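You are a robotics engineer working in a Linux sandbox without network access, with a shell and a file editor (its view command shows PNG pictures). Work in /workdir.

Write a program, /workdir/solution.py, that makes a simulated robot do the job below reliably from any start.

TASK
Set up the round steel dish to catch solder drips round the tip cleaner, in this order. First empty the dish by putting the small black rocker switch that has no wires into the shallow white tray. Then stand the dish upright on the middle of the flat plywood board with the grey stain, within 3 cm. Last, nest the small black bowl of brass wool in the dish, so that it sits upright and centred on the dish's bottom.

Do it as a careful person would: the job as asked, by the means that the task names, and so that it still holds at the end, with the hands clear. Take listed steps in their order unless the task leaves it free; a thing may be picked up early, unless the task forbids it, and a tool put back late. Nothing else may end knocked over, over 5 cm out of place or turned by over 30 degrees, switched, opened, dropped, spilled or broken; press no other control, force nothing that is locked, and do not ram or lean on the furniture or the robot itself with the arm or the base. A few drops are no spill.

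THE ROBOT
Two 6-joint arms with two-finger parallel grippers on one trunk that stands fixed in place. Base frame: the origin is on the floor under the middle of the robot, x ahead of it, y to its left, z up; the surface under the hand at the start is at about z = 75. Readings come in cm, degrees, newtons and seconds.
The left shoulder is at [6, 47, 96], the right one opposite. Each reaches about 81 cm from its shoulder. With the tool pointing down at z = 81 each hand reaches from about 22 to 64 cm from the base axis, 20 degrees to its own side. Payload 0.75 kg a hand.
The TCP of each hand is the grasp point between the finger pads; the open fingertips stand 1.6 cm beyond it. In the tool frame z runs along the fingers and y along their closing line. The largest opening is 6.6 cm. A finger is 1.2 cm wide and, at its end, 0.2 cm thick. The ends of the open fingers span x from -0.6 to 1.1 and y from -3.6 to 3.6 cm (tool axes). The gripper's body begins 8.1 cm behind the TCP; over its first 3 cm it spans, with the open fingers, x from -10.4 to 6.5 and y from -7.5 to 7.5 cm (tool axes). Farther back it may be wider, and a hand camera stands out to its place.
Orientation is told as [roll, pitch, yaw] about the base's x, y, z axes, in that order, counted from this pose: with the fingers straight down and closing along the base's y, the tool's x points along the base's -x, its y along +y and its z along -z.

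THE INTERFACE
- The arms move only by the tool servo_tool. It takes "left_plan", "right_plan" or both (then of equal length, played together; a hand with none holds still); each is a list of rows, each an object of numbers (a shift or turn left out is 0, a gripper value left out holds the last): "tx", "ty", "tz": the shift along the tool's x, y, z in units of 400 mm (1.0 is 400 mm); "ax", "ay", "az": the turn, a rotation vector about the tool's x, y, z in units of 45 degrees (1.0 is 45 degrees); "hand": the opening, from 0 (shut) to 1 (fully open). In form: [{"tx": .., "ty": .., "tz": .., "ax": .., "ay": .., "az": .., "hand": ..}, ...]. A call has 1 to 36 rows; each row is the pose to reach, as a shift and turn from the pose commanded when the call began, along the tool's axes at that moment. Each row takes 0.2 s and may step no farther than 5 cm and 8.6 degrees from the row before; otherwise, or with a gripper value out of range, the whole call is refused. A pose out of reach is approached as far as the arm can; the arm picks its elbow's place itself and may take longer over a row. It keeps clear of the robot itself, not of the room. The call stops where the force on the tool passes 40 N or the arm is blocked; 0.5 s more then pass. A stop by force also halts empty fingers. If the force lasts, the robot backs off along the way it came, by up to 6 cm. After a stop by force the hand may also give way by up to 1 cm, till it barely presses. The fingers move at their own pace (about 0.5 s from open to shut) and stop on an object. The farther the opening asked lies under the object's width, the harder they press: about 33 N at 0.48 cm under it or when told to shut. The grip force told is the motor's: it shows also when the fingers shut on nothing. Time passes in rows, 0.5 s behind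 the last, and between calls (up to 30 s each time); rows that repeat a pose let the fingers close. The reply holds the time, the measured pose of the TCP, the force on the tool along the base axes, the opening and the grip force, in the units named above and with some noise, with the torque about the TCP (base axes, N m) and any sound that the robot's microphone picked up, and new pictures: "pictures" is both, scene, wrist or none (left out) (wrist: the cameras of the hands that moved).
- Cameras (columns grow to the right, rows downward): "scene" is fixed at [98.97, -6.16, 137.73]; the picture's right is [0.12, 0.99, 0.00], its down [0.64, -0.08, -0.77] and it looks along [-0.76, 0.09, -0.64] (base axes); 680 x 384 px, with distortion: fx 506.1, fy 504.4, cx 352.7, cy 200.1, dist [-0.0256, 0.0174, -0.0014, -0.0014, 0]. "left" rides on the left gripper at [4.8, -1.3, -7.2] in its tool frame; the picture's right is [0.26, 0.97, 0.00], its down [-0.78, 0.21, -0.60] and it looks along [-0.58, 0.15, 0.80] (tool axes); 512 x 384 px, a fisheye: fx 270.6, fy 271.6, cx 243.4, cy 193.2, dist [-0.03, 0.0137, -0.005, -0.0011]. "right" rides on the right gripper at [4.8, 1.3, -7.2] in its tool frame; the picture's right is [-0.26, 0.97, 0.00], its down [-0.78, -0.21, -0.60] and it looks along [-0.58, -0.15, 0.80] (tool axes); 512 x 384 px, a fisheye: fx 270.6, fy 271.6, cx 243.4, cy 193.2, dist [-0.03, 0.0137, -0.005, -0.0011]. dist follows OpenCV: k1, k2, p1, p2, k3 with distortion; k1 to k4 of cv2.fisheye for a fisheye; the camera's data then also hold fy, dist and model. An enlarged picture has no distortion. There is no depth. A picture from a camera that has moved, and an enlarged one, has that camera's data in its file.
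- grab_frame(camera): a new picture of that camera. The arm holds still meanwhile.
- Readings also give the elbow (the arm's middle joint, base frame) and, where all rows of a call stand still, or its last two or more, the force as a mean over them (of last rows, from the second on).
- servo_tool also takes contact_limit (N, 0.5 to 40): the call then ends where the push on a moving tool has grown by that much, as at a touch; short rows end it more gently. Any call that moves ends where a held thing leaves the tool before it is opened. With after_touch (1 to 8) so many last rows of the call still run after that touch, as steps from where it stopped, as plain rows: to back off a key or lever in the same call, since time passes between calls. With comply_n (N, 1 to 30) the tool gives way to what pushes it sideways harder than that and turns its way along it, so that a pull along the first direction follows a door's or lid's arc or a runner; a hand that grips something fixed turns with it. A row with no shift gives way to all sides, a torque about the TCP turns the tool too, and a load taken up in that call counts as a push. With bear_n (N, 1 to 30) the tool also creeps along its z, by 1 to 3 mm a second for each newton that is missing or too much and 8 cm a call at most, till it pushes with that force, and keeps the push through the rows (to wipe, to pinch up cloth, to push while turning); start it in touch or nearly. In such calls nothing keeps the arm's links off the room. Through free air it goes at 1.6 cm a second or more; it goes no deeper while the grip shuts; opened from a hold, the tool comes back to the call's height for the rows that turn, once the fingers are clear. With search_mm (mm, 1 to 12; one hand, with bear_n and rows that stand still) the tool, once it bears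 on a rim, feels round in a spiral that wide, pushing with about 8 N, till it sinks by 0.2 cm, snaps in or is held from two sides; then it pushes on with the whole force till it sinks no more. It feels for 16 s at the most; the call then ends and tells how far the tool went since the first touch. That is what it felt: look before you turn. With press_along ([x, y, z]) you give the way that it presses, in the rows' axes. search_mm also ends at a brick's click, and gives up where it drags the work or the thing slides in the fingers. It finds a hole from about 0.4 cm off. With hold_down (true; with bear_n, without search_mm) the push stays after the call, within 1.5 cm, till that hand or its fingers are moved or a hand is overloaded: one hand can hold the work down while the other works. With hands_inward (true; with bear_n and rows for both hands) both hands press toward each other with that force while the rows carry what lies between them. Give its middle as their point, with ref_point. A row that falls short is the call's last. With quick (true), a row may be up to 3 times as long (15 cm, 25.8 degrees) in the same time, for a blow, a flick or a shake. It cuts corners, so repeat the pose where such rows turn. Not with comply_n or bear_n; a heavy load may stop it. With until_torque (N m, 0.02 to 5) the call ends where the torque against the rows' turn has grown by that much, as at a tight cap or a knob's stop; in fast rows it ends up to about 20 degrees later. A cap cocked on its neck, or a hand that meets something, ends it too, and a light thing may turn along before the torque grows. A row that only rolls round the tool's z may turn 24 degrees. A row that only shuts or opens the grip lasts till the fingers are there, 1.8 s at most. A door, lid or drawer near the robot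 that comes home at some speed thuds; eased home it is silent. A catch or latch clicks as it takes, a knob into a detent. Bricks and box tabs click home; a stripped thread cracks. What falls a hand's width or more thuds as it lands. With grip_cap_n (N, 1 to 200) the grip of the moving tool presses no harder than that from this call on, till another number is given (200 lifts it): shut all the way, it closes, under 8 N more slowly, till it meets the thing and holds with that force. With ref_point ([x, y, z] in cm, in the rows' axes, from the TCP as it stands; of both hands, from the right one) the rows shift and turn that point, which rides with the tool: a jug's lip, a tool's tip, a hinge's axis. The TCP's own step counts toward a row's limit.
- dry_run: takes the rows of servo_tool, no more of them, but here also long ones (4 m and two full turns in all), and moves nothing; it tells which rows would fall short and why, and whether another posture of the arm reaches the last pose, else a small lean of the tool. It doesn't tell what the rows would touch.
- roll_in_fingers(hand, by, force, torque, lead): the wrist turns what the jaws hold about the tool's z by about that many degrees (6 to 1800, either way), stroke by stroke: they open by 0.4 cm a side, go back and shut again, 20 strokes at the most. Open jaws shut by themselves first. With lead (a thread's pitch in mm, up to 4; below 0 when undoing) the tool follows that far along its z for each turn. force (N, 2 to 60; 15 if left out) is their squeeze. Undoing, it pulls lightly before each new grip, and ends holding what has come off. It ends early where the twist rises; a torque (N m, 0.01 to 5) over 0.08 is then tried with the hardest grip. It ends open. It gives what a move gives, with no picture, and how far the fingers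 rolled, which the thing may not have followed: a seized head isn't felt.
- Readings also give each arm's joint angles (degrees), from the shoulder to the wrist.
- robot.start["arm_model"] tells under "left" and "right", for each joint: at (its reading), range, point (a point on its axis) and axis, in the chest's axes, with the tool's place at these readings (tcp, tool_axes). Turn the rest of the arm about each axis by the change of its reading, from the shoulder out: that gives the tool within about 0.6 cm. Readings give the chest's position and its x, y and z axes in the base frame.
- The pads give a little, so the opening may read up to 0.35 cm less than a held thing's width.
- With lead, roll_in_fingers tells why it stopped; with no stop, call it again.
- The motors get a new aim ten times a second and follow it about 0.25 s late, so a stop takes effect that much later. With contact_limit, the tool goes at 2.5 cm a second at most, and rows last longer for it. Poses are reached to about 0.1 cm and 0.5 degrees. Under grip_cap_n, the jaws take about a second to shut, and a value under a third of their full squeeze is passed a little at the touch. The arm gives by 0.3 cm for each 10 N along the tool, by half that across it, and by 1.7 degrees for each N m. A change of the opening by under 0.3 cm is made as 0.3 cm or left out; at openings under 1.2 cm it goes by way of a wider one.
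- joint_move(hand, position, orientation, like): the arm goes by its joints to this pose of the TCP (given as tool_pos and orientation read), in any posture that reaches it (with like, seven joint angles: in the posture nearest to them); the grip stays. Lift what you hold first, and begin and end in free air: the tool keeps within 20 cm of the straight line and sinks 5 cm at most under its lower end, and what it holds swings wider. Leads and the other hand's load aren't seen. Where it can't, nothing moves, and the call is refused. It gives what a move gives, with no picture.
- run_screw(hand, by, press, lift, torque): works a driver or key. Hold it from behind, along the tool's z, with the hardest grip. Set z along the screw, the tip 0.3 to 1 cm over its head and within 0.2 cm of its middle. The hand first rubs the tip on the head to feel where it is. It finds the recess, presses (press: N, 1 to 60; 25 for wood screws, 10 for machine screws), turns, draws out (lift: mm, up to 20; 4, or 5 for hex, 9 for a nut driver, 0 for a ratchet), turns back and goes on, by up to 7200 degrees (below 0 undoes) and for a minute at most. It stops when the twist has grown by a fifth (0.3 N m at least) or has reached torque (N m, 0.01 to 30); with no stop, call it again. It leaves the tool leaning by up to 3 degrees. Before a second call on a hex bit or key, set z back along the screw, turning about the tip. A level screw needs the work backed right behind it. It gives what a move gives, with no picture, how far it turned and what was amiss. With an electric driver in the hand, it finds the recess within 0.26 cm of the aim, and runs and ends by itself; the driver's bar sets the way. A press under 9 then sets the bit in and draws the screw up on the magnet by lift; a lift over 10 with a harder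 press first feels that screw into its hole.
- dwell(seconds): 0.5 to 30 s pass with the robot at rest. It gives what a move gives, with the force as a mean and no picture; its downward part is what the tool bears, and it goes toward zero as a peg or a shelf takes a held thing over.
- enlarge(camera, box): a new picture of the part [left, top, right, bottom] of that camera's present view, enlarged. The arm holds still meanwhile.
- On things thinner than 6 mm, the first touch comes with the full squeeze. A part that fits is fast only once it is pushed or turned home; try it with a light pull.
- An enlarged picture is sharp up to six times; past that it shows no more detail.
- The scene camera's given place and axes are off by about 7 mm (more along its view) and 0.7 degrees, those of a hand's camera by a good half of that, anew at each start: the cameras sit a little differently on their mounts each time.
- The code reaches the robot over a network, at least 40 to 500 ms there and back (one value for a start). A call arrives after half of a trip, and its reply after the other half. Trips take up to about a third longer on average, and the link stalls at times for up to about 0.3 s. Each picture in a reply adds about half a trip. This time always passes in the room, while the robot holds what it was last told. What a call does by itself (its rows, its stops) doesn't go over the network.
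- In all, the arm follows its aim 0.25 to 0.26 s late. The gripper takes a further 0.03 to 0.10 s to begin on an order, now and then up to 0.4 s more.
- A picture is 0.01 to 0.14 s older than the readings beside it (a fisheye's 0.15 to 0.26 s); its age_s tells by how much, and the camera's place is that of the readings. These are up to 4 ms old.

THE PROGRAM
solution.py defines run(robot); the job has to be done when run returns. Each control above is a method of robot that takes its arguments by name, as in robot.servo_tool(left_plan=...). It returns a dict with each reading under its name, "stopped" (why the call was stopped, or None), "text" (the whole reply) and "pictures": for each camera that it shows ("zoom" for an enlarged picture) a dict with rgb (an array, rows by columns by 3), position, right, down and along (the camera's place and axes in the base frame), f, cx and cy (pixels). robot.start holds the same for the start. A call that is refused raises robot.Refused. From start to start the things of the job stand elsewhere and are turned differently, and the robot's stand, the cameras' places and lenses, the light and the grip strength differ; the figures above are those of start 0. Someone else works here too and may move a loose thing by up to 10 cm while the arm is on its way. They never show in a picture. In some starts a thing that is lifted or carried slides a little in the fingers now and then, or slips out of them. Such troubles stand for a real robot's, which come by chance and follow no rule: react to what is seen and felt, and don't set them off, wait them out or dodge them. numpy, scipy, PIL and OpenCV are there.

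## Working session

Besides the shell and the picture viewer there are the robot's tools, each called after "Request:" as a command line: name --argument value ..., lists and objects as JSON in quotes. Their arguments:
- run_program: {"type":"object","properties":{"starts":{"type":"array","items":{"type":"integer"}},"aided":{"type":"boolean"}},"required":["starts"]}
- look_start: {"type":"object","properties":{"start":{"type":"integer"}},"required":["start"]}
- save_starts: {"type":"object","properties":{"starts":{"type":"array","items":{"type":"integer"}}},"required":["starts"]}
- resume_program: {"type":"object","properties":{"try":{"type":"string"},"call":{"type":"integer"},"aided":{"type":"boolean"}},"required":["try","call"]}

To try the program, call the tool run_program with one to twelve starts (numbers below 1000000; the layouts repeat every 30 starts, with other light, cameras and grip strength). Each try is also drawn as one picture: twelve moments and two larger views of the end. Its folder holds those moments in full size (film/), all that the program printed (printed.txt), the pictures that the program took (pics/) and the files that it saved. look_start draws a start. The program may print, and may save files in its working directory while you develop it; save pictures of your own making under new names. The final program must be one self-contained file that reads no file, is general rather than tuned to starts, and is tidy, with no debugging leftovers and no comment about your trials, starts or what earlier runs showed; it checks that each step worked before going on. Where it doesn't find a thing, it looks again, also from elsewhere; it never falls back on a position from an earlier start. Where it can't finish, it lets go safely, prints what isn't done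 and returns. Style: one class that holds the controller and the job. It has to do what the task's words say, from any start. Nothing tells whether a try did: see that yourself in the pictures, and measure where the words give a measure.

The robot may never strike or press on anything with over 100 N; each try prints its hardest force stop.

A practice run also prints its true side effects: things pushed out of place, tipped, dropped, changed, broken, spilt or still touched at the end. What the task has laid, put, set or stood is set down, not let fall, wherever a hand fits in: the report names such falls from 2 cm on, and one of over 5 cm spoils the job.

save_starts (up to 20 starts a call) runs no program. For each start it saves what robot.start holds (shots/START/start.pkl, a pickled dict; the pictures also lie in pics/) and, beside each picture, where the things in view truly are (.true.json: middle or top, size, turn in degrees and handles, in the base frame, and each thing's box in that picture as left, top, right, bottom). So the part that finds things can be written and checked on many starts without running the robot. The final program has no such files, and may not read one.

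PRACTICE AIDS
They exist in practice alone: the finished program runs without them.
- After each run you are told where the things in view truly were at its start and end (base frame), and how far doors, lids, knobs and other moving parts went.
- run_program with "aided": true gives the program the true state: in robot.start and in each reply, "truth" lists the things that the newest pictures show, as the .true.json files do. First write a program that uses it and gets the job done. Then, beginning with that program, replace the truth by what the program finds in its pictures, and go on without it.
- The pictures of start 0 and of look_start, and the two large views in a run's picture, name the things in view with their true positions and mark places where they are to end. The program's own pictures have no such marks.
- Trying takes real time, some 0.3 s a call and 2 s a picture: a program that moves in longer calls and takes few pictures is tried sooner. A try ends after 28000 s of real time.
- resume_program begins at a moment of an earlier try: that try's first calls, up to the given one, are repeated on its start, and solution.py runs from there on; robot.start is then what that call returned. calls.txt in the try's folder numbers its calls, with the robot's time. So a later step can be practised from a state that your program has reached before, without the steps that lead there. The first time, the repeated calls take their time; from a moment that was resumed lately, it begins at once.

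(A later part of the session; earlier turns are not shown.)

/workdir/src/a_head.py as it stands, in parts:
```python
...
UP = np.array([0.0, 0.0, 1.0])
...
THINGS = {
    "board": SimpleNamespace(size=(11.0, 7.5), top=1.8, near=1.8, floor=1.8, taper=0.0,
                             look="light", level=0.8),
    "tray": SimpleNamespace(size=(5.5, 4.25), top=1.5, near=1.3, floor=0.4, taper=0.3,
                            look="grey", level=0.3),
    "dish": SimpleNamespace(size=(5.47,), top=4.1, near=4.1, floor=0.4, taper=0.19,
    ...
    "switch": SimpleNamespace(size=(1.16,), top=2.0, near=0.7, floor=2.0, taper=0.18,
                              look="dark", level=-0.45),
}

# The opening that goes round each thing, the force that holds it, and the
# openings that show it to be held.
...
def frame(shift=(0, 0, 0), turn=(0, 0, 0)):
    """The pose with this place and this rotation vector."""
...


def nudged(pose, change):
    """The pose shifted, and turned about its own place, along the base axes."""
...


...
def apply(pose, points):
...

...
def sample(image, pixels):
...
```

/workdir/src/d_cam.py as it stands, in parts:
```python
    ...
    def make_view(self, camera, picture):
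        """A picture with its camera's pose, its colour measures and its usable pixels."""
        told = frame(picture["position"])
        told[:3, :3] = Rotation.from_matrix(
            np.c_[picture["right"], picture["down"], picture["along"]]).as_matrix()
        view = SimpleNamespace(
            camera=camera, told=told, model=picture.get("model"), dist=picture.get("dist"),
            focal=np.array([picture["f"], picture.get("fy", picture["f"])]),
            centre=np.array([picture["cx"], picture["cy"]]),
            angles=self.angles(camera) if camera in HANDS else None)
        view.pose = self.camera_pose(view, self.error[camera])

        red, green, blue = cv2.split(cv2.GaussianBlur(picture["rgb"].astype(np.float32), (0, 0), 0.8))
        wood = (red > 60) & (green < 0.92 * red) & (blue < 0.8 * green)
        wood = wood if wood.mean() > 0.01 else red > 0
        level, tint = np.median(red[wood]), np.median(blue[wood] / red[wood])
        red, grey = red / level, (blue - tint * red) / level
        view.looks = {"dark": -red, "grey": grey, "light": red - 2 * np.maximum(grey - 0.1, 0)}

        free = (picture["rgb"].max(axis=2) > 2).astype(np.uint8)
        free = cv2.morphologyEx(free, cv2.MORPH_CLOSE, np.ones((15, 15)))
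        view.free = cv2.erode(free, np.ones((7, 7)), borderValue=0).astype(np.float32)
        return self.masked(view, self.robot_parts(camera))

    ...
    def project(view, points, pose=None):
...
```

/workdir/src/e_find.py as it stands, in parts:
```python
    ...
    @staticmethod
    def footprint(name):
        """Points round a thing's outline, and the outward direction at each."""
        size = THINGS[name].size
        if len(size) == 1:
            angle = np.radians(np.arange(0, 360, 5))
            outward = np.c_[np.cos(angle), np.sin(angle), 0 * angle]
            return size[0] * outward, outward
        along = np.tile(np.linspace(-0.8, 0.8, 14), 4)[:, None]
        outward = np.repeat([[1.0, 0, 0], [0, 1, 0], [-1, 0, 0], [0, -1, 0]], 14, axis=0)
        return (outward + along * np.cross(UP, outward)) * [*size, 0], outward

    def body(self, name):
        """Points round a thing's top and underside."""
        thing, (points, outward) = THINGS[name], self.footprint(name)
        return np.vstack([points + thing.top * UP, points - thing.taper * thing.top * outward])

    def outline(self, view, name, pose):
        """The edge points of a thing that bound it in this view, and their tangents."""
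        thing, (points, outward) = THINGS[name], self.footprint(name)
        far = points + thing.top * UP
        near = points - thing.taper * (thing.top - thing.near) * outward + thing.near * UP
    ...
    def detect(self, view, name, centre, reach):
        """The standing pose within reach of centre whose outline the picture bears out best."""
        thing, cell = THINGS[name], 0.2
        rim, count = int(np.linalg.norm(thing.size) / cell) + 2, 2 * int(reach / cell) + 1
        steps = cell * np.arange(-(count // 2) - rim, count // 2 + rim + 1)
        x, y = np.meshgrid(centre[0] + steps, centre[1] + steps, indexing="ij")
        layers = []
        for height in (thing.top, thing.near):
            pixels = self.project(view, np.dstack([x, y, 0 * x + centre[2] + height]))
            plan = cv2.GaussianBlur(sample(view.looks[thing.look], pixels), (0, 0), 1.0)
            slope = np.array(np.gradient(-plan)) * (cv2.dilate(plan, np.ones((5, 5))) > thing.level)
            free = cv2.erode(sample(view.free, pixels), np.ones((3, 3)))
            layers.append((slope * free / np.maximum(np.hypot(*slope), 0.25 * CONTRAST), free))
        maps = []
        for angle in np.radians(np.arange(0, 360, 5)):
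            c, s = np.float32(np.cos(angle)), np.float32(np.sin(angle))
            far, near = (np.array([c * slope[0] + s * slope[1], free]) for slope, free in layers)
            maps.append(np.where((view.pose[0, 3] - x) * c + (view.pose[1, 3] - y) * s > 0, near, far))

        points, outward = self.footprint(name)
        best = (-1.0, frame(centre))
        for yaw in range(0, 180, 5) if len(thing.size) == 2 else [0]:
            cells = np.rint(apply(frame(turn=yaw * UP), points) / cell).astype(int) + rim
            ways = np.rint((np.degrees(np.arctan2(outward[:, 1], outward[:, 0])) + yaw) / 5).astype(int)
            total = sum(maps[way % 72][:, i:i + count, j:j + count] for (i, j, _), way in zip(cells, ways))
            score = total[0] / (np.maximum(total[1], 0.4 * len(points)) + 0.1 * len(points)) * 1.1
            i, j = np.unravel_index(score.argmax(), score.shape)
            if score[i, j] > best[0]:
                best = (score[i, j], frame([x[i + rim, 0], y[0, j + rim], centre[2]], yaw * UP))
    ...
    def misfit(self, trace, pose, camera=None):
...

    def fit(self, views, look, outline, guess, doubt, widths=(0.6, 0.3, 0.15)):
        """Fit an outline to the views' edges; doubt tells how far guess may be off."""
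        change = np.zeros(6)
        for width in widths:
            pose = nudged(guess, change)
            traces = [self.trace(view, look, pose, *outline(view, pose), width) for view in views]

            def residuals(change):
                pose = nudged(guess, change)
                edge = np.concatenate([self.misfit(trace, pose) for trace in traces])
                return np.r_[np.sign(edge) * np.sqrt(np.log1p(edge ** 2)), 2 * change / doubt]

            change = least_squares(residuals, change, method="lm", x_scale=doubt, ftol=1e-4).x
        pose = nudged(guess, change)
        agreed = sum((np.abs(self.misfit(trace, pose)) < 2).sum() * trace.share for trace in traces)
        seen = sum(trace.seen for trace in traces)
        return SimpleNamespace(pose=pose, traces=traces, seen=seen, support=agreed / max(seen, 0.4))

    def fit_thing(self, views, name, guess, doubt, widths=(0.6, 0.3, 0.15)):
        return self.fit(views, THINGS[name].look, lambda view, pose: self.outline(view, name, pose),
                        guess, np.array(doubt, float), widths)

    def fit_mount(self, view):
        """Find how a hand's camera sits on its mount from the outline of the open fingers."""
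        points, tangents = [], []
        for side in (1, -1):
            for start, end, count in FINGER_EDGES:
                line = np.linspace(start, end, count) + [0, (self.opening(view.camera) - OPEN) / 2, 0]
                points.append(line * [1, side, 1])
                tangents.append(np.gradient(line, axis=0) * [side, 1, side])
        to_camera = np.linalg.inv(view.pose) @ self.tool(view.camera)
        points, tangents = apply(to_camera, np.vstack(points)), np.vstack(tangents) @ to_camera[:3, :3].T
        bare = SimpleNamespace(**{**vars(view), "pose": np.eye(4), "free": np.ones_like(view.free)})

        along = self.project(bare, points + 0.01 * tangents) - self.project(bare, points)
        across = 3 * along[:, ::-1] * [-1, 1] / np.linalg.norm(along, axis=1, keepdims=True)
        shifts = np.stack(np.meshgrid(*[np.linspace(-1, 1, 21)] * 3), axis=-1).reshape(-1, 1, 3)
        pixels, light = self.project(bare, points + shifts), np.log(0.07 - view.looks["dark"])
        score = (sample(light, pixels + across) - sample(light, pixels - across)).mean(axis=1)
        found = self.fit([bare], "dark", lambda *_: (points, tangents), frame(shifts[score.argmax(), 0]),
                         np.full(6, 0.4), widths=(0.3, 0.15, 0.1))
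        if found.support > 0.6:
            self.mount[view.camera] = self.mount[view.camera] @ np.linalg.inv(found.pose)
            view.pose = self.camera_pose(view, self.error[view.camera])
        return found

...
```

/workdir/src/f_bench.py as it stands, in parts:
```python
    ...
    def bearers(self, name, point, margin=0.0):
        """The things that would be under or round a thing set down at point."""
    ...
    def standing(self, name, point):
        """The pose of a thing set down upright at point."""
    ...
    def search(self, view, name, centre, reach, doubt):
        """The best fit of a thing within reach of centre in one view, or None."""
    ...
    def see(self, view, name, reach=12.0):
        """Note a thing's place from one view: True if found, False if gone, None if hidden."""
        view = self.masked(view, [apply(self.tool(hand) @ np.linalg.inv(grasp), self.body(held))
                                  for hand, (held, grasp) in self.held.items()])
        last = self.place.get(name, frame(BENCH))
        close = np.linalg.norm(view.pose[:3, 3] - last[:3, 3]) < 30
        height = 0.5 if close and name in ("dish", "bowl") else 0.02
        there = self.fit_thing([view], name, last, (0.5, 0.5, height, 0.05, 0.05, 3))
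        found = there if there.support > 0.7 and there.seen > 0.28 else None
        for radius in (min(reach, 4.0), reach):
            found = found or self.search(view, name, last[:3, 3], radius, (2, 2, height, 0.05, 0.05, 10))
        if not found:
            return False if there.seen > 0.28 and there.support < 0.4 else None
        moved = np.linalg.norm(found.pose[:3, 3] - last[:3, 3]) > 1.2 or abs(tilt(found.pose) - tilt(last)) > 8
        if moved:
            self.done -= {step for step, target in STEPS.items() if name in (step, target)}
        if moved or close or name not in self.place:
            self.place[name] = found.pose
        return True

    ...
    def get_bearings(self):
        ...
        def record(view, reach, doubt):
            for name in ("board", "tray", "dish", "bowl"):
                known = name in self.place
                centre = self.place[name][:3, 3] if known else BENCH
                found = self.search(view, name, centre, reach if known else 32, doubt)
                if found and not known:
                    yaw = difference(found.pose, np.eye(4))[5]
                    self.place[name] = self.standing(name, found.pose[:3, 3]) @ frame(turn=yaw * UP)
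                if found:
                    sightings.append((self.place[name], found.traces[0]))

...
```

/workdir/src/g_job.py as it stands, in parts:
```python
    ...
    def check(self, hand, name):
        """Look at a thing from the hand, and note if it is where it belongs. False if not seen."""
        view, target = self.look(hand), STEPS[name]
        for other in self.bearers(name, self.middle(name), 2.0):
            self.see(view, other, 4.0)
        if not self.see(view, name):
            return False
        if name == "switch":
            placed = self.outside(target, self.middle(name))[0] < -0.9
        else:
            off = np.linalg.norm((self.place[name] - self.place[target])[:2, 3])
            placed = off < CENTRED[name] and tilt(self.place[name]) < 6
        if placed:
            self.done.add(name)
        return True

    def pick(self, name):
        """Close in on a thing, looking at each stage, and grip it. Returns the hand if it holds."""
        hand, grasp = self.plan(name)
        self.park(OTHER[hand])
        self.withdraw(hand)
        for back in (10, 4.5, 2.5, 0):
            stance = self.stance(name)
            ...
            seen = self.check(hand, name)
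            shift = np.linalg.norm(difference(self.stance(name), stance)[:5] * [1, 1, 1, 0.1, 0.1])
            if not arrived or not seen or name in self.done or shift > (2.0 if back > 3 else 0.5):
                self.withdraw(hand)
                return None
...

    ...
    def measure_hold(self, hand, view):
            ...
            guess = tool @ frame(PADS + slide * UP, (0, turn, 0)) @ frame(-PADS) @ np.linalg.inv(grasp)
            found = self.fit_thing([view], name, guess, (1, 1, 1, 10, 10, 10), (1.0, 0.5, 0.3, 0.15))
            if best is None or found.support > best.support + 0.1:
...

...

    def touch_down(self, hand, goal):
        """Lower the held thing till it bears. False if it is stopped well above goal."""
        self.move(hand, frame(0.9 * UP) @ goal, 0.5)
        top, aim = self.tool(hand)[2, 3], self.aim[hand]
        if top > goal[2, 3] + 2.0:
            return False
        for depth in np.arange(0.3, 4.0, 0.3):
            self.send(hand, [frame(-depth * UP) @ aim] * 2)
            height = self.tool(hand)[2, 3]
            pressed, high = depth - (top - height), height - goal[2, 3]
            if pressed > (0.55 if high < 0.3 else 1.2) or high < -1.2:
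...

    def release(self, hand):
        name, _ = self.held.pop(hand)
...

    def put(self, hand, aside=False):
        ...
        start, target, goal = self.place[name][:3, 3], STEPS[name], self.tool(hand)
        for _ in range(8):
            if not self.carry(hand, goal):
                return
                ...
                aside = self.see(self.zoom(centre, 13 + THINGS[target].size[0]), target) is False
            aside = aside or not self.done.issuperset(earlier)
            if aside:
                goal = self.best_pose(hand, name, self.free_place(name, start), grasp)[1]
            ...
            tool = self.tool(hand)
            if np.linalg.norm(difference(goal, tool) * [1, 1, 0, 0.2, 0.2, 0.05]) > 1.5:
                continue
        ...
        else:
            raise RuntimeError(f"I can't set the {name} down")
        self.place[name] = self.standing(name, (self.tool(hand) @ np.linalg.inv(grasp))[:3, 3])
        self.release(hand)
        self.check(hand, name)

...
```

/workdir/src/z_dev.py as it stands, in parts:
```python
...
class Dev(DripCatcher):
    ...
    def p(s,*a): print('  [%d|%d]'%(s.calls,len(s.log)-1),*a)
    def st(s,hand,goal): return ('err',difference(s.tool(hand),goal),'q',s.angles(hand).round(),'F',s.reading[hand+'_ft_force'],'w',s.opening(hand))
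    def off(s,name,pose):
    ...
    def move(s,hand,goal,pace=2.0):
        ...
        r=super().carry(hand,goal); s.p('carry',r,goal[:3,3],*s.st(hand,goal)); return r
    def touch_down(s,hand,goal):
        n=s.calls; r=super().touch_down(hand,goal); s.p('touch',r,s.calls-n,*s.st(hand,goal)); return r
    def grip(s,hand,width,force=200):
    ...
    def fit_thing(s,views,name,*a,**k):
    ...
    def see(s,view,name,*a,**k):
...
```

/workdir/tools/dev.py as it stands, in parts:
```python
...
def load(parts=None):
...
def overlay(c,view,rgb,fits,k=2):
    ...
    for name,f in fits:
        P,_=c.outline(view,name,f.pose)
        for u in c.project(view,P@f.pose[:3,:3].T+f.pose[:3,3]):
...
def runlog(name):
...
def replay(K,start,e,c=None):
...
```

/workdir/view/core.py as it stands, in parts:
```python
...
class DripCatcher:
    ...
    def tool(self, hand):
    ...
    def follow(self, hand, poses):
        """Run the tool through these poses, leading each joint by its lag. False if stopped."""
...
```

```bash
cd /workdir && cut -c1-200 runs/012_start1/printed.txt | sed -n 15,112p; sed -n 44,62p runs/012_start0/calls.txt | cut -c1-200
```

```text
  [25|9] move right [35.09 -5.54 92.03] lean 3 err [ 0.32  0.13 -0.03  0.35 -0.6   0.08] q [55. 31. 72. -0. 73. 20.] F [14.8, 19.9, -1.4] w 6.59
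  [26|10] calib {'left': array([-0.84,  0.18, -0.52,  2.09,  0.11, -2.77]), 'right': array([ 0.53, -0.15, -0.09, -1.56, -0.54, -2.91]), 'scene': array([ 0.47, -0.15,  2.08,  0.17, -0.77, -0.54])} n 32
  [26|10]    board off [ 0.27 -0.17  0.  ] true tilt 0
  [26|10]    tray off [ 0.13 -0.15  0.  ] true tilt 0
  [26|10]    dish off [ 0.14 -0.16  0.05] true tilt 0
  [26|10]    bowl off [ 0.29 -0.14  0.  ] true tilt 0
  [27|10] move right [ 26. -30. 102.] lean 0 err [-0.11 -0.1   0.17  0.41  0.12 -0.41] q [ 40. -18. 116.   2.  82.   3.] F [11.3, 10.4, 4.2] w 6.59
  [28|11] see scene tray True 0.75/1.00 [36.24 26.54 75.  ] tilt 0 off [ 0.14 -0.16 -0.  ] true tilt 0
  [29|12] see scene switch True 0.96/1.00 [53.06  9.82 75.4 ] tilt 0 off [ 0.06 -0.18  0.05] true tilt 0
  [29|12] PLAN switch left lean 8 strain 0.0 gap 1.26 0.2s
  [30|12] move left [52.14 10.57 87.55] lean 8 err [-0.02  0.04 -0.21  0.59  0.73 -0.21] q [39. 49. 49. -2. 75.  5.] F [-21.4, 17.8, -2.0] w 6.59
  [31|13] see left dish True 1.00/0.97 [53.21  9.96 74.93] tilt 0 off [ 0.2  -0.04 -0.02] true tilt 0
  [31|13] see left switch True 1.00/1.00 [53.3   9.91 75.4 ] tilt 0 off [ 0.3  -0.09  0.05] true tilt 0
  [32|13] grip left 3.2 200 -> 3.21 0.0
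  [33|13] move left [52.92 10.19 82.03] lean 8 err [ 0.05 -0.04  0.23 -0.1  -0.39 -0.04] q [39. 53. 51. -2. 68.  5.] F [-0.6, 0.4, 4.2] w 3.21
  [33|13] trim True 0 err [ 0.05 -0.04  0.23 -0.1  -0.39 -0.04] q [39. 53. 51. -2. 68.  5.] F [-0.6, 0.4, 4.2] w 3.21
  [34|14] see left dish True 1.00/0.58 [53.25 10.   74.88] tilt 0 off [ 0.25 -0.   -0.07] true tilt 0
  [34|14] see left switch True 1.00/1.00 [53.34  9.94 75.41] tilt 0 off [ 0.34 -0.06  0.06] true tilt 0
  [35|14] move left [53.18 10.06 80.  ] lean 8 err [-0.1  -0.01  0.04 -0.17  0.02 -0.03] q [39. 56. 50. -2. 66.  5.] F [-13.9, 9.6, 4.5] w 3.21
  [35|14] trim True 0 err [-0.1  -0.01  0.04 -0.17  0.02 -0.03] q [39. 56. 50. -2. 66.  5.] F [-13.9, 9.6, 4.5] w 3.21
  [36|15] see left dish True 1.00/0.54 [53.29 10.   74.91] tilt 0 off [ 0.28  0.   -0.04] true tilt 0
  [36|15] see left switch True 1.00/1.00 [53.38  9.95 75.41] tilt 0 off [ 0.38 -0.05  0.06] true tilt 0
  [37|15] move left [53.5   9.86 77.56] lean 8 err [-0.08  0.15 -0.13  0.15 -0.08 -0.12] q [39. 59. 49. -3. 64.  5.] F [-18.4, 13.3, 4.1] w 3.21
  [43|15] trim True 6 err [-0.03  0.27 -0.08  0.42  0.35  0.35] q [39. 59. 48. -2. 65.  5.] F [-19.9, 17.4, 3.0] w 3.21
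  [44|16] see left dish True 0.94/0.47 [53.31 10.02 74.92] tilt 0 off [ 0.31  0.02 -0.03] true tilt 0
  [44|16] see left switch True 0.94/1.00 [53.42  9.96 75.43] tilt 0 off [ 0.42 -0.04  0.08] true tilt 0
  [45|16] grip left 0 12 -> 1.9 11.5
  [46|16] move left [53.63 10.17 82.28] lean 8 err [ 0.03 -0.07 -0.05 -0.   -0.1   0.02] q [39. 55. 46. -3. 70.  5.] F [0.5, -0.6, -7.9] w 1.89
  [47|16] carry True [53.63 10.17 77.46] err [ 0.02 -0.08  4.98 -0.12 -0.27  0.02] q [39. 55. 46. -3. 71.  5.] F [17.0, -13.9, -5.2] w 1.89
  [48|17] hold switch  slid [0. 0. 0. 0. 0. 0.] tilt 0.6 off [ 0.2  -0.19 -0.06] true tilt 2
  [48|17] see left tray None 0.00/0.00
  [49|18] see scene tray True 0.75/1.00 [36.25 26.55 75.  ] tilt 0 off [ 0.15 -0.15 -0.  ] true tilt 0
  [50|18] carry True [36.27 26.72 77.56] err [-0.1  -0.09  1.9   0.17  0.42 -0.11] q [ 35.  18. 123.  -2.  32.   1.] F [9.5, -7.8, -6.9] w 1.89
  [51|19] hold switch  slid [0. 0. 0. 0. 0. 0.] tilt 0.5 off [ 0.21 -0.24 -0.05] true tilt 3
  [51|19] see left tray True 1.00/0.52 [36.37 26.62 75.  ] tilt 0 off [ 0.27 -0.08  0.  ] true tilt 0
  [52|19] trim True 1 err [-0.06  0.03  0.12  0.58 -0.2   0.28] q [ 35.  18. 123.  -3.  32.   2.] F [8.5, -6.4, -7.5] w 1.89
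  [53|19] move left [36.42 26.78 78.46] lean 7 err [ 0.    0.03 -0.04  0.1  -0.15 -0.33] q [ 34.  20. 124.  -2.  30.   0.] F [1.6, -2.7, 5.1] w 1.89
  [60|19] touch True 8 err [ 0.23 -0.05 -0.37 -0.26 -0.63 -0.18] q [ 34.  22. 124.  -2.  27.   0.] F [0.1, -0.7, 8.9] w 1.85
  [61|19] grip left 4.0 200 -> 3.95 0.1
  [62|19] move left [35.63 27.47 86.  ] lean 8 err [-0.25  0.39 -0.23  0.87  0.6  -0.18] q [ 34.   7. 124.  -2.  42.  -0.] F [-1.2, 0.0, -9.6] w 3.95
  [63|19] grip left 6.6 200 -> 6.55 0.0
   ## truth switch [35.9, 26.7, 78.5] -> [37.9, 25.2, 76.4] tilt 82
   ## truth tray [36.1, 26.7, 75.8] -> [35.7, 26.4, 75.8] tilt 0
  [64|20] see left tray True 0.76/0.88 [35.91 26.39 75.  ] tilt 0 off [ 0.21 -0.    0.  ] true tilt 0
  [64|20] see left switch True 0.08/1.00 0.65/1.00 0.78/1.00 0.31/1.00 0.57/1.00 0.65/1.00 0.62/1.00 0.74/1.00 0.82/1.00 0.79/1.00 [37.76 25.77 76.12] tilt 88 off [ 0.46 -0.41 -0.23] true tilt 82
  [64|20] DONE switch [ 1.85 -0.62  1.12]
  [65|21] see scene board True 1.00/1.00 [38.29 -1.14 74.99] tilt 0 off [ 0.28 -0.14 -0.01] true tilt 0
  [66|22] see scene dish True 0.89/1.00 [53.18  9.89 74.93] tilt 0 off [ 0.18 -0.11 -0.02] true tilt 0
  [66|22] PLAN dish left lean 11 strain 0.1 gap 0.94 0.3s
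  [67|22] move left [46.91  6.63 88.33] lean 11 err [-0.05  0.05 -0.05  0.3  -0.23  0.17] q [ 49.  49.  48. -13.  81. -11.] F [-18.2, 21.8, -2.9] w 6.55
  [68|23] see left dish True 1.00/0.90 [53.2   9.97 74.91] tilt 0 off [ 0.2  -0.03 -0.04] true tilt 0
  [69|23] grip left 2.6 200 -> 2.55 0.0
  [70|23] move left [47.74  7.04 82.91] lean 11 err [ 0.14 -0.17  0.35 -0.5  -0.28  0.12] q [ 48.  52.  51. -13.  74. -11.] F [3.6, -4.8, 4.3] w 2.55
  [73|23] trim True 3 err [ 0.02  0.04 -0.23 -0.07  0.18  0.23] q [ 48.  52.  52. -13.  73. -11.] F [-2.3, 2.6, 3.0] w 2.55
  [74|24] see left dish True 1.00/0.75 [53.24  9.98 74.87] tilt 0 off [ 0.24 -0.02 -0.08] true tilt 0
  [75|24] move left [48.12  7.22 80.91] lean 11 err [ 0.07 -0.19  0.45 -0.36 -0.57 -0.19] q [ 48.  54.  52. -13.  71. -11.] F [2.5, -4.0, 5.7] w 2.55
  [76|24] trim True 1 err [-0.06 -0.07  0.05 -0.28  0.14  0.11] q [ 48.  54.  52. -13.  71. -11.] F [0.6, -1.5, 3.1] w 2.55
  [77|25] see left dish True 1.00/0.74 [53.26 10.   74.85] tilt 0 off [ 0.26  0.01 -0.1 ] true tilt 0
  [78|25] move left [48.57  7.45 78.44] lean 11 err [-0.14  0.01 -0.26  0.34  0.45  0.07] q [ 47.  57.  52. -13.  69. -11.] F [-11.6, 13.3, 4.1] w 2.55
  [83|25] trim True 5 err [-0.04  0.09 -0.08 -0.24  0.24  0.09] q [ 47.  56.  52. -13.  68. -11.] F [-5.8, 6.6, 3.6] w 2.55
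  [84|26] see left dish True 0.92/0.71 [53.29 10.01 74.87] tilt 0 off [ 0.29  0.01 -0.08] true tilt 0
  [85|26] grip left 0 200 -> 0.28 28.7
  [86|26] move left [48.54  7.56 80.89] lean 11 err [-0.34 -0.03 -0.31  0.26  0.17  0.01] q [ 48.  54.  52. -13.  71. -11.] F [0.7, 0.5, -10.0] w 0.2
  [87|26] carry True [48.54  7.56 78.4 ] err [ 0.09  0.03  2.76 -0.07  0.11 -0.02] q [ 47.  54.  51. -13.  72. -12.] F [-0.7, 0.7, -9.1] w 0.2
  [88|27] hold dish 0.50/0.56 0.97/0.56 slid [-0.03 -0.9   0.33  6.8  -0.39 -0.08] tilt 6.9 off [ 0.28 -0.01 -0.09] true tilt 7
  [88|27] see left board None 0.22/0.09
  [89|28] see scene board True 1.00/0.41 [38.26 -1.14 75.  ] tilt 0 off [ 0.26 -0.14 -0.  ] true tilt 0
  [90|28] move left [48.56  7.54 81.95] lean 11 err [ 0.12  0.05 -0.1   0.06  0.09  0.03] q [ 47.  54.  50. -13.  73. -12.] F [2.1, -0.7, -8.9] w 0.2
  [91|28] carry True [33.43 -2.34 80.21] err [ 0.07  0.11  1.1   0.54 -0.42 -0.16] q [ 68.  50.  60. -21.  68.  -2.] F [-8.9, 22.3, 0.3] w 0.2
  [92|29] hold dish 1.00/0.56 slid [ 0.   -0.   -0.05  0.14  0.17  0.05] tilt 0.7 off [ 0.24 -0.07 -0.05] true tilt 1
  [92|29] see left board None 0.45/0.20 0.45/0.20 0.45/0.20
  [93|30] see scene board True 1.00/0.82 [38.27 -1.14 75.  ] tilt 0 off [ 0.27 -0.14 -0.  ] true tilt 0
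  [95|30] trim True 2 err [ 0.07 -0.01  0.03  0.42 -0.41  0.05] q [ 68.  50.  60. -21.  68.  -1.] F [-5.1, 13.9, -0.2] w 0.2
  [96|30] move left [33.43 -2.33 81.05] lean 18 err [ 0.14 -0.12  0.34 -0.16 -0.26 -0.43] q [ 68.  50.  60. -21.  68.  -2.] F [9.6, -24.4, -6.2] w 0.2
  [103|30] touch True 8 err [ 0.14 -0.09  0.8  -0.69 -0.2  -0.29] q [ 68.  50.  61. -21.  66.  -1.] F [6.5, -14.7, -6.3] w 0.2
  [104|30] grip left 3.4000000000000004 200 -> 3.4 0.1
  [105|30] move left [32.01 -2.68 86.  ] lean 18 err [-0.07 -0.07 -0.02  0.54  0.13 -0.03] q [ 70.  46.  59. -20.  73.  -2.] F [4.9, -9.5, -5.9] w 3.4
  [106|30] grip left 6.6 200 -> 6.59 0.1
   ## truth dish [38.1, -1.0, 80.1] -> [38.4, -1.7, 78.8] tilt 0
  [107|31] see left board True 0.64/0.64 0.64/0.64 [38.27 -0.95 75.  ] tilt 0 off [ 0.27  0.05 -0.  ] true tilt 0
  [107|31] see left dish True 0.95/0.88 [38.67 -1.75 76.63] tilt 0 off [ 0.27 -0.05 -0.12] true tilt 0
  [107|31] DONE dish [ 0.39 -0.8   1.64]
  [108|32] see scene dish True 0.89/1.00 [38.65 -1.86 76.64] tilt 0 off [ 0.25 -0.16 -0.11] true tilt 0
  [109|33] see scene bowl True 0.85/1.00 [55.14 -8.85 75.  ] tilt 0 off [ 0.24 -0.15  0.  ] true tilt 0
  [109|33] PLAN bowl right lean 16 strain 0.0 gap 3.78 0.5s
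  [110|33] move left [ 26.  30. 102.] lean 0 err [ 0.04  0.05 -0.13 -0.28 -0.08  0.06] q [ 41. -18. 117.  -2.  81.   2.] F [8.3, -8.6, 1.1] w 6.59
  [111|33] move right [ 53.18 -10.66  87.68] lean 16 err [-0.09  0.15 -0.   -0.41  0.76  0.02] q [37. 44. 59.  3. 63. -3.] F [-21.5, -16.3, -2.2] w 6.59
  [112|34] see right bowl True 0.88/1.00 [55.18 -8.78 75.13] tilt 0 off [ 0.28 -0.08  0.13] true tilt 0
  [113|34] grip right 6.6 200 -> 6.59 0.1
  [114|34] move right [54.3  -9.58 82.53] lean 16 err [ 0.14  0.03  0.11  0.42 -0.38  0.08] q [37. 50. 57.  3. 57. -3.] F [-0.7, 0.3, 4.3] w 6.59
  [115|34] trim True 1 err [-0.03 -0.06  0.04  0.4   0.25  0.07] q [37. 50. 57.  4. 58. -3.] F [-13.5, -9.3, 2.5] w 6.59
  [116|35] see right bowl True 0.92/1.00 [55.2  -8.76 75.1 ] tilt 0 off [ 0.3  -0.06  0.1 ] true tilt 0
  [117|35] move right [54.72 -9.18 80.58] lean 16 err [-0.03  0.02  0.19 -0.57 -0.04  0.01] q [37. 54. 54.  2. 58. -2.] F [-9.5, -7.4, 4.3] w 6.59
  [117|35] trim True 0 err [-0.03  0.02  0.19 -0.57 -0.04  0.01] q [37. 54. 54.  2. 58. -2.] F [-9.5, -7.4, 4.3] w 6.59
  [118|36] see right bowl True 0.85/1.00 [55.19 -8.74 75.12] tilt 0 off [ 0.29 -0.04  0.12] true tilt 0
  [119|36] move right [55.23 -8.71 78.19] lean 16 err [-0.07 -0.15 -0.14 -0.14  0.19  0.02] q [37. 58. 52.  3. 56. -3.] F [-22.7, -16.9, 5.0] w 6.59
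  [120|36] trim True 1 err [-0.    0.05 -0.12  0.48  0.05  0.05] q [37. 58. 52.  4. 55. -3.] F [-22.2, -15.3, 4.1] w 6.59
  [121|37] see right bowl True 0.82/0.83 [55.21 -8.73 75.1 ] tilt 0 off [ 0.31 -0.03  0.1 ] true tilt 0
44 94.2 s servo_tool
45 94.3 s grab_frame
46 94.7 s enlarge
47 102.4 s servo_tool
48 102.6 s grab_frame
49 104.7 s servo_tool
50 105.8 s servo_tool
51 106.9 s servo_tool
52 108.0 s servo_tool
53 109.1 s servo_tool
54 110.7 s servo_tool
55 111.9 s servo_tool
56 112.8 s servo_tool
57 114.1 s servo_tool
58 118.4 s servo_tool
59 119.7 s servo_tool
60 119.9 s grab_frame
61 120.3 s enlarge
62 120.6 s enlarge
```

```bash
cd /workdir && python3 - <<'E'
import re
def sub(f,a,b,n=1):
    s=open(f).read(); assert s.count(a)>=1,(f,a); 
    if n==1: assert s.count(a)==1,(f,a,s.count(a))
    open(f,'w').write(s.replace(a,b))
sub('src/a_head.py','''                              look="dark", level=-0.45),
}
''','''                              look="dark", level=-0.45),
}
MOUTH = SimpleNamespace(size=(2.92,), top=2.8, near=2.8, taper=0.0, look="brass", level=1.2)
''')
sub('src/d_cam.py','''        red, grey = red / level, (blue - tint * red) / level
        view.looks = {"dark": -red, "grey": grey, "light": red - 2 * np.maximum(grey - 0.1, 0)}
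''','''        red, blue = red / level, blue / level
        grey = blue - tint * red
        view.looks = {"dark": -red, "grey": grey, "light": red - 2 * np.maximum(grey - 0.1, 0),
                      "brass": (red - blue) / (red + blue + 0.05) - np.log(blue + 0.03) / 2}
''')
f='src/e_find.py'
sub(f,'''    def footprint(name):
        """Points round a thing's outline, and the outward direction at each."""
        size = THINGS[name].size
''','''    def footprint(thing):
        """Points round a thing's outline, and the outward direction at each."""
        size = thing.size
''')
sub(f,'''        thing, (points, outward) = THINGS[name], self.footprint(name)
        return np.vstack([points + thing.top * UP, points - thing.taper * thing.top * outward])

    def outline(self, view, name, pose):
        """The edge points of a thing that bound it in this view, and their tangents."""
        thing, (points, outward) = THINGS[name], self.footprint(name)
''','''        thing, (points, outward) = THINGS[name], self.footprint(THINGS[name])
        return np.vstack([points + thing.top * UP, points - thing.taper * thing.top * outward])

    def shape(self, view, name, point):
        """What to look for: from close by, and against the steel, the bowl shows by its mouth."""
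        close = np.linalg.norm(view.pose[:3, 3] - point) < 23
        return MOUTH if name == "bowl" and (close or "dish" in self.bearers(name, point)) else THINGS[name]

    def outline(self, view, thing, pose):
        """The edge points of a thing that bound it in this view, and their tangents."""
        points, outward = self.footprint(thing)
''')
sub(f,'''        thing, cell = THINGS[name], 0.2
''','''        thing, cell = self.shape(view, name, centre), 0.2
''')
sub(f,'''        points, outward = self.footprint(name)
        best = (-1.0''','''        points, outward = self.footprint(thing)
        best = (-1.0''')
sub(f,'''        return self.fit(views, THINGS[name].look, lambda view, pose: self.outline(view, name, pose),
                        guess, np.array(doubt, float), widths)
''','''        thing = self.shape(view, name, guess[:3, 3])
        return self.fit(view, thing.look, lambda pose: self.outline(view, thing, pose),
                        guess, np.array(doubt, float), widths)
''')
sub(f,'def fit_thing(self, views, name','def fit_thing(self, view, name')
sub(f,'''    def fit(self, views, look, outline, guess, doubt, widths=(0.6, 0.3, 0.15)):
        """Fit an outline to the views' edges; doubt tells how far guess may be off."""
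        change = np.zeros(6)
        for width in widths:
            pose = nudged(guess, change)
            traces = [self.trace(view, look, pose, *outline(view, pose), width) for view in views]

            def residuals(change):
                pose = nudged(guess, change)
                edge = np.concatenate([self.misfit(trace, pose) for trace in traces])
''','''    def fit(self, view, look, outline, guess, doubt, widths):
        """Fit an outline to the view's edges; doubt tells how far guess may be off."""
        change = np.zeros(6)
        for width in widths:
            pose = nudged(guess, change)
            trace = self.trace(view, look, pose, *outline(pose), width)

            def residuals(change):
                edge = self.misfit(trace, nudged(guess, change))
''')
sub(f,'''        agreed = sum((np.abs(self.misfit(trace, pose)) < 2).sum() * trace.share for trace in traces)
        seen = sum(trace.seen for trace in traces)
        return SimpleNamespace(pose=pose, traces=traces, seen=seen, support=agreed / max(seen, 0.4))
''','''        agreed = (np.abs(self.misfit(trace, pose)) < 2).sum() * trace.share
        return SimpleNamespace(pose=pose, trace=trace, seen=trace.seen, support=agreed / max(trace.seen, 0.4))
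''')
sub(f,'self.fit([bare], "dark", lambda *_: (points, tangents)','self.fit(bare, "dark", lambda _: (points, tangents)')
sub('src/f_bench.py','[view], name','view, name',0)
sub('src/f_bench.py','found.traces[0]','found.trace')
sub('src/f_bench.py','there.support > 0.7 and','there.support > 0.62 and')
sub('src/g_job.py','[view], name','view, name',0)
f='src/g_job.py'
s=open(f).read(); a=s.index('    def touch_down'); b=s.index('    def release')
s=s[:a]+'''    def touch_down(self, hand, goal):
        """Lower the held thing in short steps till it bears. False if it stays well above goal."""
        self.move(hand, frame(0.7 * UP) @ goal, 0.5)
        heights = [self.tool(hand)[2, 3] - goal[2, 3]]
        while -0.05 < heights[-1] < 2.0 and (len(heights) < 3 or heights[-3] - heights[-1] > 0.12):
            self.follow(hand, [frame(max(heights[-1] - 0.4, -0.2) * UP) @ goal] * 2)
            heights.append(self.tool(hand)[2, 3] - goal[2, 3])
        return heights[-1] < 1.2

'''+s[b:]
open(f,'w').write(s)
sub(f,'''        """Look at a thing from the hand, and note if it is where it belongs. False if not seen."""''','''        """Look at a thing from the hand, and note if it is where it belongs. Answers as see does."""''')
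sub(f,'''        if not self.see(view, name):
            return False
        if name == "switch":''','''        seen = self.see(view, name)
        if name == "switch":''')
sub(f,'''        if placed:
            self.done.add(name)
        return True
''','''        if seen and placed:
            self.done.add(name)
        return seen
''')
sub(f,'''            if not arrived or not seen or name in self.done or shift > (2.0 if back > 3 else 0.5):
''','''            lost = not seen if back else seen is False
            if not arrived or lost or name in self.done or shift > (2.0 if back > 3 else 0.5):
''')
sub(f,'''        for _ in range(8):
            if not self.carry''','''        for attempt in range(10):
            if not self.carry''')
sub(f,'''            aside = aside or not self.done.issuperset(earlier)
''','''            aside = aside or attempt > 6 or not self.done.issuperset(earlier)
''')
sub(f,'''[1, 1, 0, 0.2, 0.2, 0.05]) > 1.5:''','''[1, 1, 0, 0.2, 0.2, 0.05]) > 1.5 and attempt < 9:''')
sub(f,'''        else:
            raise RuntimeError(f"I can't set the {name} down")
''','')
f='src/z_dev.py'
sub(f,"    def touch_down(s,hand,goal):\n        n=s.calls; r=super().touch_down(hand,goal); s.p('touch',r,s.calls-n,*s.st(hand,goal)); return r",
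"    def follow(s,hand,poses):\n        r=super().follow(hand,poses); s.zs=getattr(s,'zs',[])+[(s.tool(hand)[2,3],s.reading[hand+'_ft_force'][2])]; return r\n    def touch_down(s,hand,goal):\n        s.zs=[]; r=super().touch_down(hand,goal); s.p('touch',r,' '.join('%.2f(%.0f)'%(z-goal[2,3],f) for z,f in s.zs),*s.st(hand,goal)); return r")
sub('tools/dev.py',"P,_=c.outline(view,name,f.pose)","P,_=c.outline(view,c.shape(view,name,f.pose[:3,3]),f.pose)")
E
sh tools/mk.sh; cd tools; cat > v4.py <<'E'
from dev import *
K=load()
for run in ('012_start0','012_start1'):
    start,log=runlog(run)
    for i,e in enumerate(log):
        t=e['truth'].get('bowl')
        if t is None or i<34 or e['held'] or i>66: continue
        c,v=replay(K,start,e); c.place=dict(c.place); P=K.frame(np.array(t['centre'])-[0,0,1.4])
        if K.sample(v.free,c.project(v,K.apply(P,c.body('bowl')))[None]).mean()<.5: continue
        sh=c.shape(v,'bowl',P[:3,3]); u=c.project(v,P[:3,3]+[0,0,2.8]); 
        ring=K.apply(P,c.footprint(K.MOUTH)[0]*.9+[0,0,2.8]); ring2=K.apply(P,c.footprint(K.MOUTH)[0]*1.2+[0,0,2.8])
        lv=[np.percentile(K.sample(v.looks['brass'],c.project(v,r)[None]),[20,50,80]) for r in (ring,ring2)]
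        cen=c.standing('bowl',P[:3,3]+[2,1.5,0])[:3,3]
        sc,pose=c.detect(v,'bowl',cen,12); f=c.search(v,'bowl',cen,12,(2,2,.02,.05,.05,10))
        print(run[-1],i,e['cam'],sh.look,*lv,'det %.2f'%sc,pose[:3,3]-P[:3,3],f and ('%.2f'%f.support,f.pose[:3,3]-P[:3,3]))
E
python3 v4.py
```

```text
0 35 scene dark [0.75 1.35 1.9 ] [0.72 0.78 1.39] det 0.99 [0.2 0.5 0. ] ('0.92', array([-0.07,  0.47,  0.  ]))
0 36 right brass [0.98 1.34 1.72] [0.89 0.93 1.01] det 0.99 [0.  0.5 0. ] ('1.00', array([0.  , 0.51, 0.01]))
0 37 right brass [1.2  1.41 2.09] [0.81 0.94 1.02] det 0.99 [-0.2  0.3  0. ] ('0.92', array([-0.11,  0.38,  0.02]))
0 38 right brass [1.15 1.54 2.09] [0.84 0.94 1.05] det 0.99 [-0.2  0.3  0. ] ('0.96', array([-0.13,  0.35,  0.03]))
0 39 right brass [1.08 1.64 2.1 ] [0.8  0.94 1.15] det 0.92 [-0.4  0.7  0. ] ('0.98', array([-0.16,  0.35,  0.03]))
0 43 scene dark [0.75 1.39 1.93] [0.72 0.78 1.38] det 0.99 [0.2 0.5 0. ] ('0.92', array([-0.07,  0.47,  0.  ]))
0 44 right brass [1.03 1.3  1.79] [0.86 0.91 0.96] det 0.99 [-0.2  0.5  0. ] ('0.99', array([-0.07,  0.45,  0.01]))
0 45 right brass [1.18 1.46 2.15] [0.82 0.94 1.03] det 0.99 [-0.2  0.3  0. ] ('0.96', array([-0.08,  0.39,  0.02]))
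0 46 right brass [1.12 1.47 2.11] [0.83 0.94 1.04] det 0.99 [-0.2  0.3  0. ] ('0.92', array([-0.1 ,  0.36,  0.03]))
0 47 right brass [1.11 1.75 2.24] [0.81 0.94 1.15] det 0.94 [-0.4  0.5  0. ] ('0.88', array([-0.15,  0.33,  0.03]))
0 51 right brass [1.25 1.61 1.92] [0.65 0.8  0.96] det 0.99 [-0.2  0.3 -0.1] ('0.92', array([-0.18,  0.21, -0.09]))
0 52 scene brass [1.4  1.85 2.13] [0.75 0.84 0.98] det 0.91 [-0.4   0.1  -0.09] ('0.96', array([-0.19,  0.26, -0.09]))
0 53 scene brass [1.54 1.89 2.12] [0.73 0.83 0.95] det 0.95 [-0.2   0.1  -0.09] ('0.93', array([-0.17,  0.26, -0.09]))
0 54 scene brass [1.6  1.92 2.12] [0.65 0.71 0.89] det 0.95 [-0.4   0.1  -0.09] ('0.93', array([-0.17,  0.26, -0.09]))
0 55 right brass [1.03 1.43 1.72] [0.55 0.83 1.  ] det 0.99 [-0.2   0.3  -0.09] ('0.92', array([-0.2 ,  0.25, -0.09]))
0 56 left brass [0.97 1.32 1.91] [0.51 0.7  0.91] det 0.99 [-0.2   0.3  -0.09] ('0.93', array([-0.1 ,  0.23, -0.09]))
0 57 scene brass [0.99 1.37 1.73] [0.63 0.72 0.97] det 0.86 [-0.2   0.1  -0.09] ('0.83', array([-0.24,  0.17, -0.09]))
0 58 right brass [0.99 1.49 1.98] [0.6  0.76 1.15] det 0.99 [-0.2   0.3  -0.09] ('1.00', array([-0.2 ,  0.26, -0.09]))
0 59 scene brass [1.44 1.82 2.02] [0.7  0.75 0.94] det 0.93 [-0.4   0.1  -0.06] ('0.94', array([-0.15,  0.26, -0.06]))
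0 60 scene brass [1.54 1.9  2.14] [0.64 0.71 0.91] det 0.94 [-0.2   0.1  -0.06] ('0.96', array([-0.13,  0.26, -0.06]))
0 61 scene brass [1.42 1.86 2.1 ] [0.65 0.72 0.88] det 0.95 [-0.2   0.1  -0.06] ('0.96', array([-0.13,  0.26, -0.06]))
0 62 scene brass [1.54 1.91 2.15] [0.63 0.71 0.89] det 0.95 [-0.4   0.1  -0.06] ('0.96', array([-0.13,  0.27, -0.06]))
0 63 right brass [1.03 1.45 1.9 ] [0.55 0.71 0.92] det 0.99 [-0.2   0.3  -0.06] ('0.99', array([-0.21,  0.22, -0.06]))
0 64 left brass [0.89 1.35 1.8 ] [0.43 0.65 0.83] det 0.99 [-0.2   0.5  -0.06] ('0.92', array([-0.08,  0.3 , -0.06]))
0 65 scene brass [1.01 1.38 1.7 ] [0.63 0.72 0.97] det 0.86 [-0.2   0.1  -0.06] ('0.82', array([-0.2 ,  0.17, -0.06]))
0 66 right brass [0.97 1.42 1.95] [0.62 0.77 1.09] det 0.99 [-0.2   0.3  -0.06] ('0.97', array([-0.19,  0.27, -0.06]))
1 34 right brass [1.28 1.73 2.13] [0.81 0.83 1.05] det 0.99 [ 0.2 -0.1  0. ] ('0.99', array([ 0.33, -0.05, -0.  ]))
1 35 right brass [1.32 1.68 2.18] [0.74 0.81 1.  ] det 0.95 [ 0.2 -0.1  0. ] ('0.99', array([ 0.33, -0.05,  0.02]))
1 36 right brass [1.33 1.77 2.17] [0.7  0.82 1.07] det 0.98 [0.2 0.1 0. ] ('0.99', array([ 0.32, -0.05,  0.03]))
1 37 right brass [1.11 1.74 2.14] [0.61 0.91 1.1 ] det 0.83 [0.2 0.1 0. ] ('0.75', array([ 0.32, -0.  ,  0.03]))
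1 41 right brass [1.26 1.64 2.02] [0.46 0.71 0.87] det 0.94 [ 0.   -0.1   0.02] ('0.97', array([ 0.3 , -0.05,  0.02]))
1 42 scene brass [0.95 1.58 2.01] [0.59 0.68 0.91] det 0.91 [ 0.2  -0.1  -0.02] ('0.93', array([ 0.31, -0.08, -0.02]))
1 43 scene brass [1.04 1.66 2.07] [0.59 0.67 0.93] det 0.94 [ 0.2  -0.1  -0.02] ('0.93', array([ 0.3 , -0.08, -0.02]))
1 44 scene brass [0.81 1.66 2.  ] [0.55 0.63 0.95] det 0.94 [ 0.2  -0.1  -0.02] ('0.93', array([ 0.32, -0.08, -0.02]))
1 45 right brass [1.13 1.5  1.7 ] [0.42 0.68 0.94] det 0.99 [ 0.2  -0.1  -0.02] ('0.99', array([ 0.27, -0.16, -0.02]))
1 46 left brass [1.47 1.74 2.1 ] [0.54 0.76 0.95] det 0.98 [ 0.    0.1  -0.02] ('0.96', array([ 0.18, -0.05, -0.02]))
1 47 scene brass [0.78 1.07 1.73] [0.59 0.68 0.93] det 0.75 [ 0.2  -0.3  -0.02] ('0.79', array([ 0.3 , -0.1 , -0.02]))
1 48 right brass [0.99 1.4  1.79] [0.45 0.58 0.83] det 0.85 [ 0.    0.1  -0.02] ('0.94', array([ 0.34, -0.1 , -0.01]))
1 49 scene brass [0.9  1.48 1.96] [0.56 0.62 0.95] det 0.93 [ 0.2  -0.1   0.05] ('0.97', array([ 0.38, -0.05,  0.05]))
1 50 scene brass [0.89 1.64 2.02] [0.57 0.64 1.  ] det 0.94 [ 0.2  -0.1   0.05] ('0.94', array([ 0.38, -0.05,  0.05]))
1 51 scene brass [0.92 1.64 2.04] [0.55 0.64 0.94] det 0.95 [ 0.2  -0.1   0.05] ('0.94', array([ 0.38, -0.05,  0.05]))
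1 52 right brass [1.16 1.44 1.73] [0.42 0.66 0.96] det 0.99 [ 0.2  -0.1   0.05] ('0.97', array([ 0.24, -0.16,  0.05]))
1 53 left brass [1.42 1.76 2.18] [0.56 0.72 0.97] det 0.99 [0.   0.1  0.05] ('0.99', array([ 0.18, -0.03,  0.05]))
1 54 scene brass [0.78 1.07 1.76] [0.59 0.67 0.94] det 0.70 [ 0.2  -0.3   0.05] ('0.82', array([ 0.36, -0.07,  0.05]))
1 55 right brass [0.9  1.32 1.83] [0.44 0.59 0.77] det 0.80 [ 0.2  -0.1   0.05] ('0.93', array([ 0.34, -0.08,  0.05]))
1 56 scene brass [0.89 1.48 1.99] [0.56 0.63 0.94] det 0.93 [ 0.2 -0.1  0.1] ('0.97', array([ 0.44, -0.03,  0.1 ]))
1 57 scene brass [0.95 1.62 2.03] [0.55 0.63 0.98] det 0.96 [0.2 0.1 0.1] ('0.96', array([ 0.43, -0.03,  0.1 ]))
1 58 scene brass [0.92 1.57 2.02] [0.55 0.62 0.96] det 0.95 [0.2 0.1 0.1] ('0.96', array([ 0.43, -0.02,  0.1 ]))
1 59 right brass [1.   1.47 1.7 ] [0.43 0.67 0.98] det 0.99 [ 0.2 -0.3  0.1] ('0.96', array([ 0.23, -0.23,  0.1 ]))
1 60 left brass [1.42 1.72 2.13] [0.53 0.74 0.93] det 0.99 [0.  0.1 0.1] ('0.97', array([ 0.14, -0.04,  0.1 ]))
1 61 scene brass [0.78 1.07 1.75] [0.59 0.67 0.92] det 0.71 [ 0.2 -0.3  0.1] ('0.82', array([ 0.42, -0.04,  0.1 ]))
1 62 left brass [1.03 1.69 2.08] [0.61 0.84 0.98] det 0.96 [0.2 0.1 0.1] ('0.91', array([ 0.23, -0.01,  0.1 ]))
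1 63 right brass [1.16 1.55 1.93] [0.39 0.73 1.04] det 0.97 [ 0.2 -0.1  0.1] ('0.99', array([ 0.25, -0.19,  0.1 ]))
```

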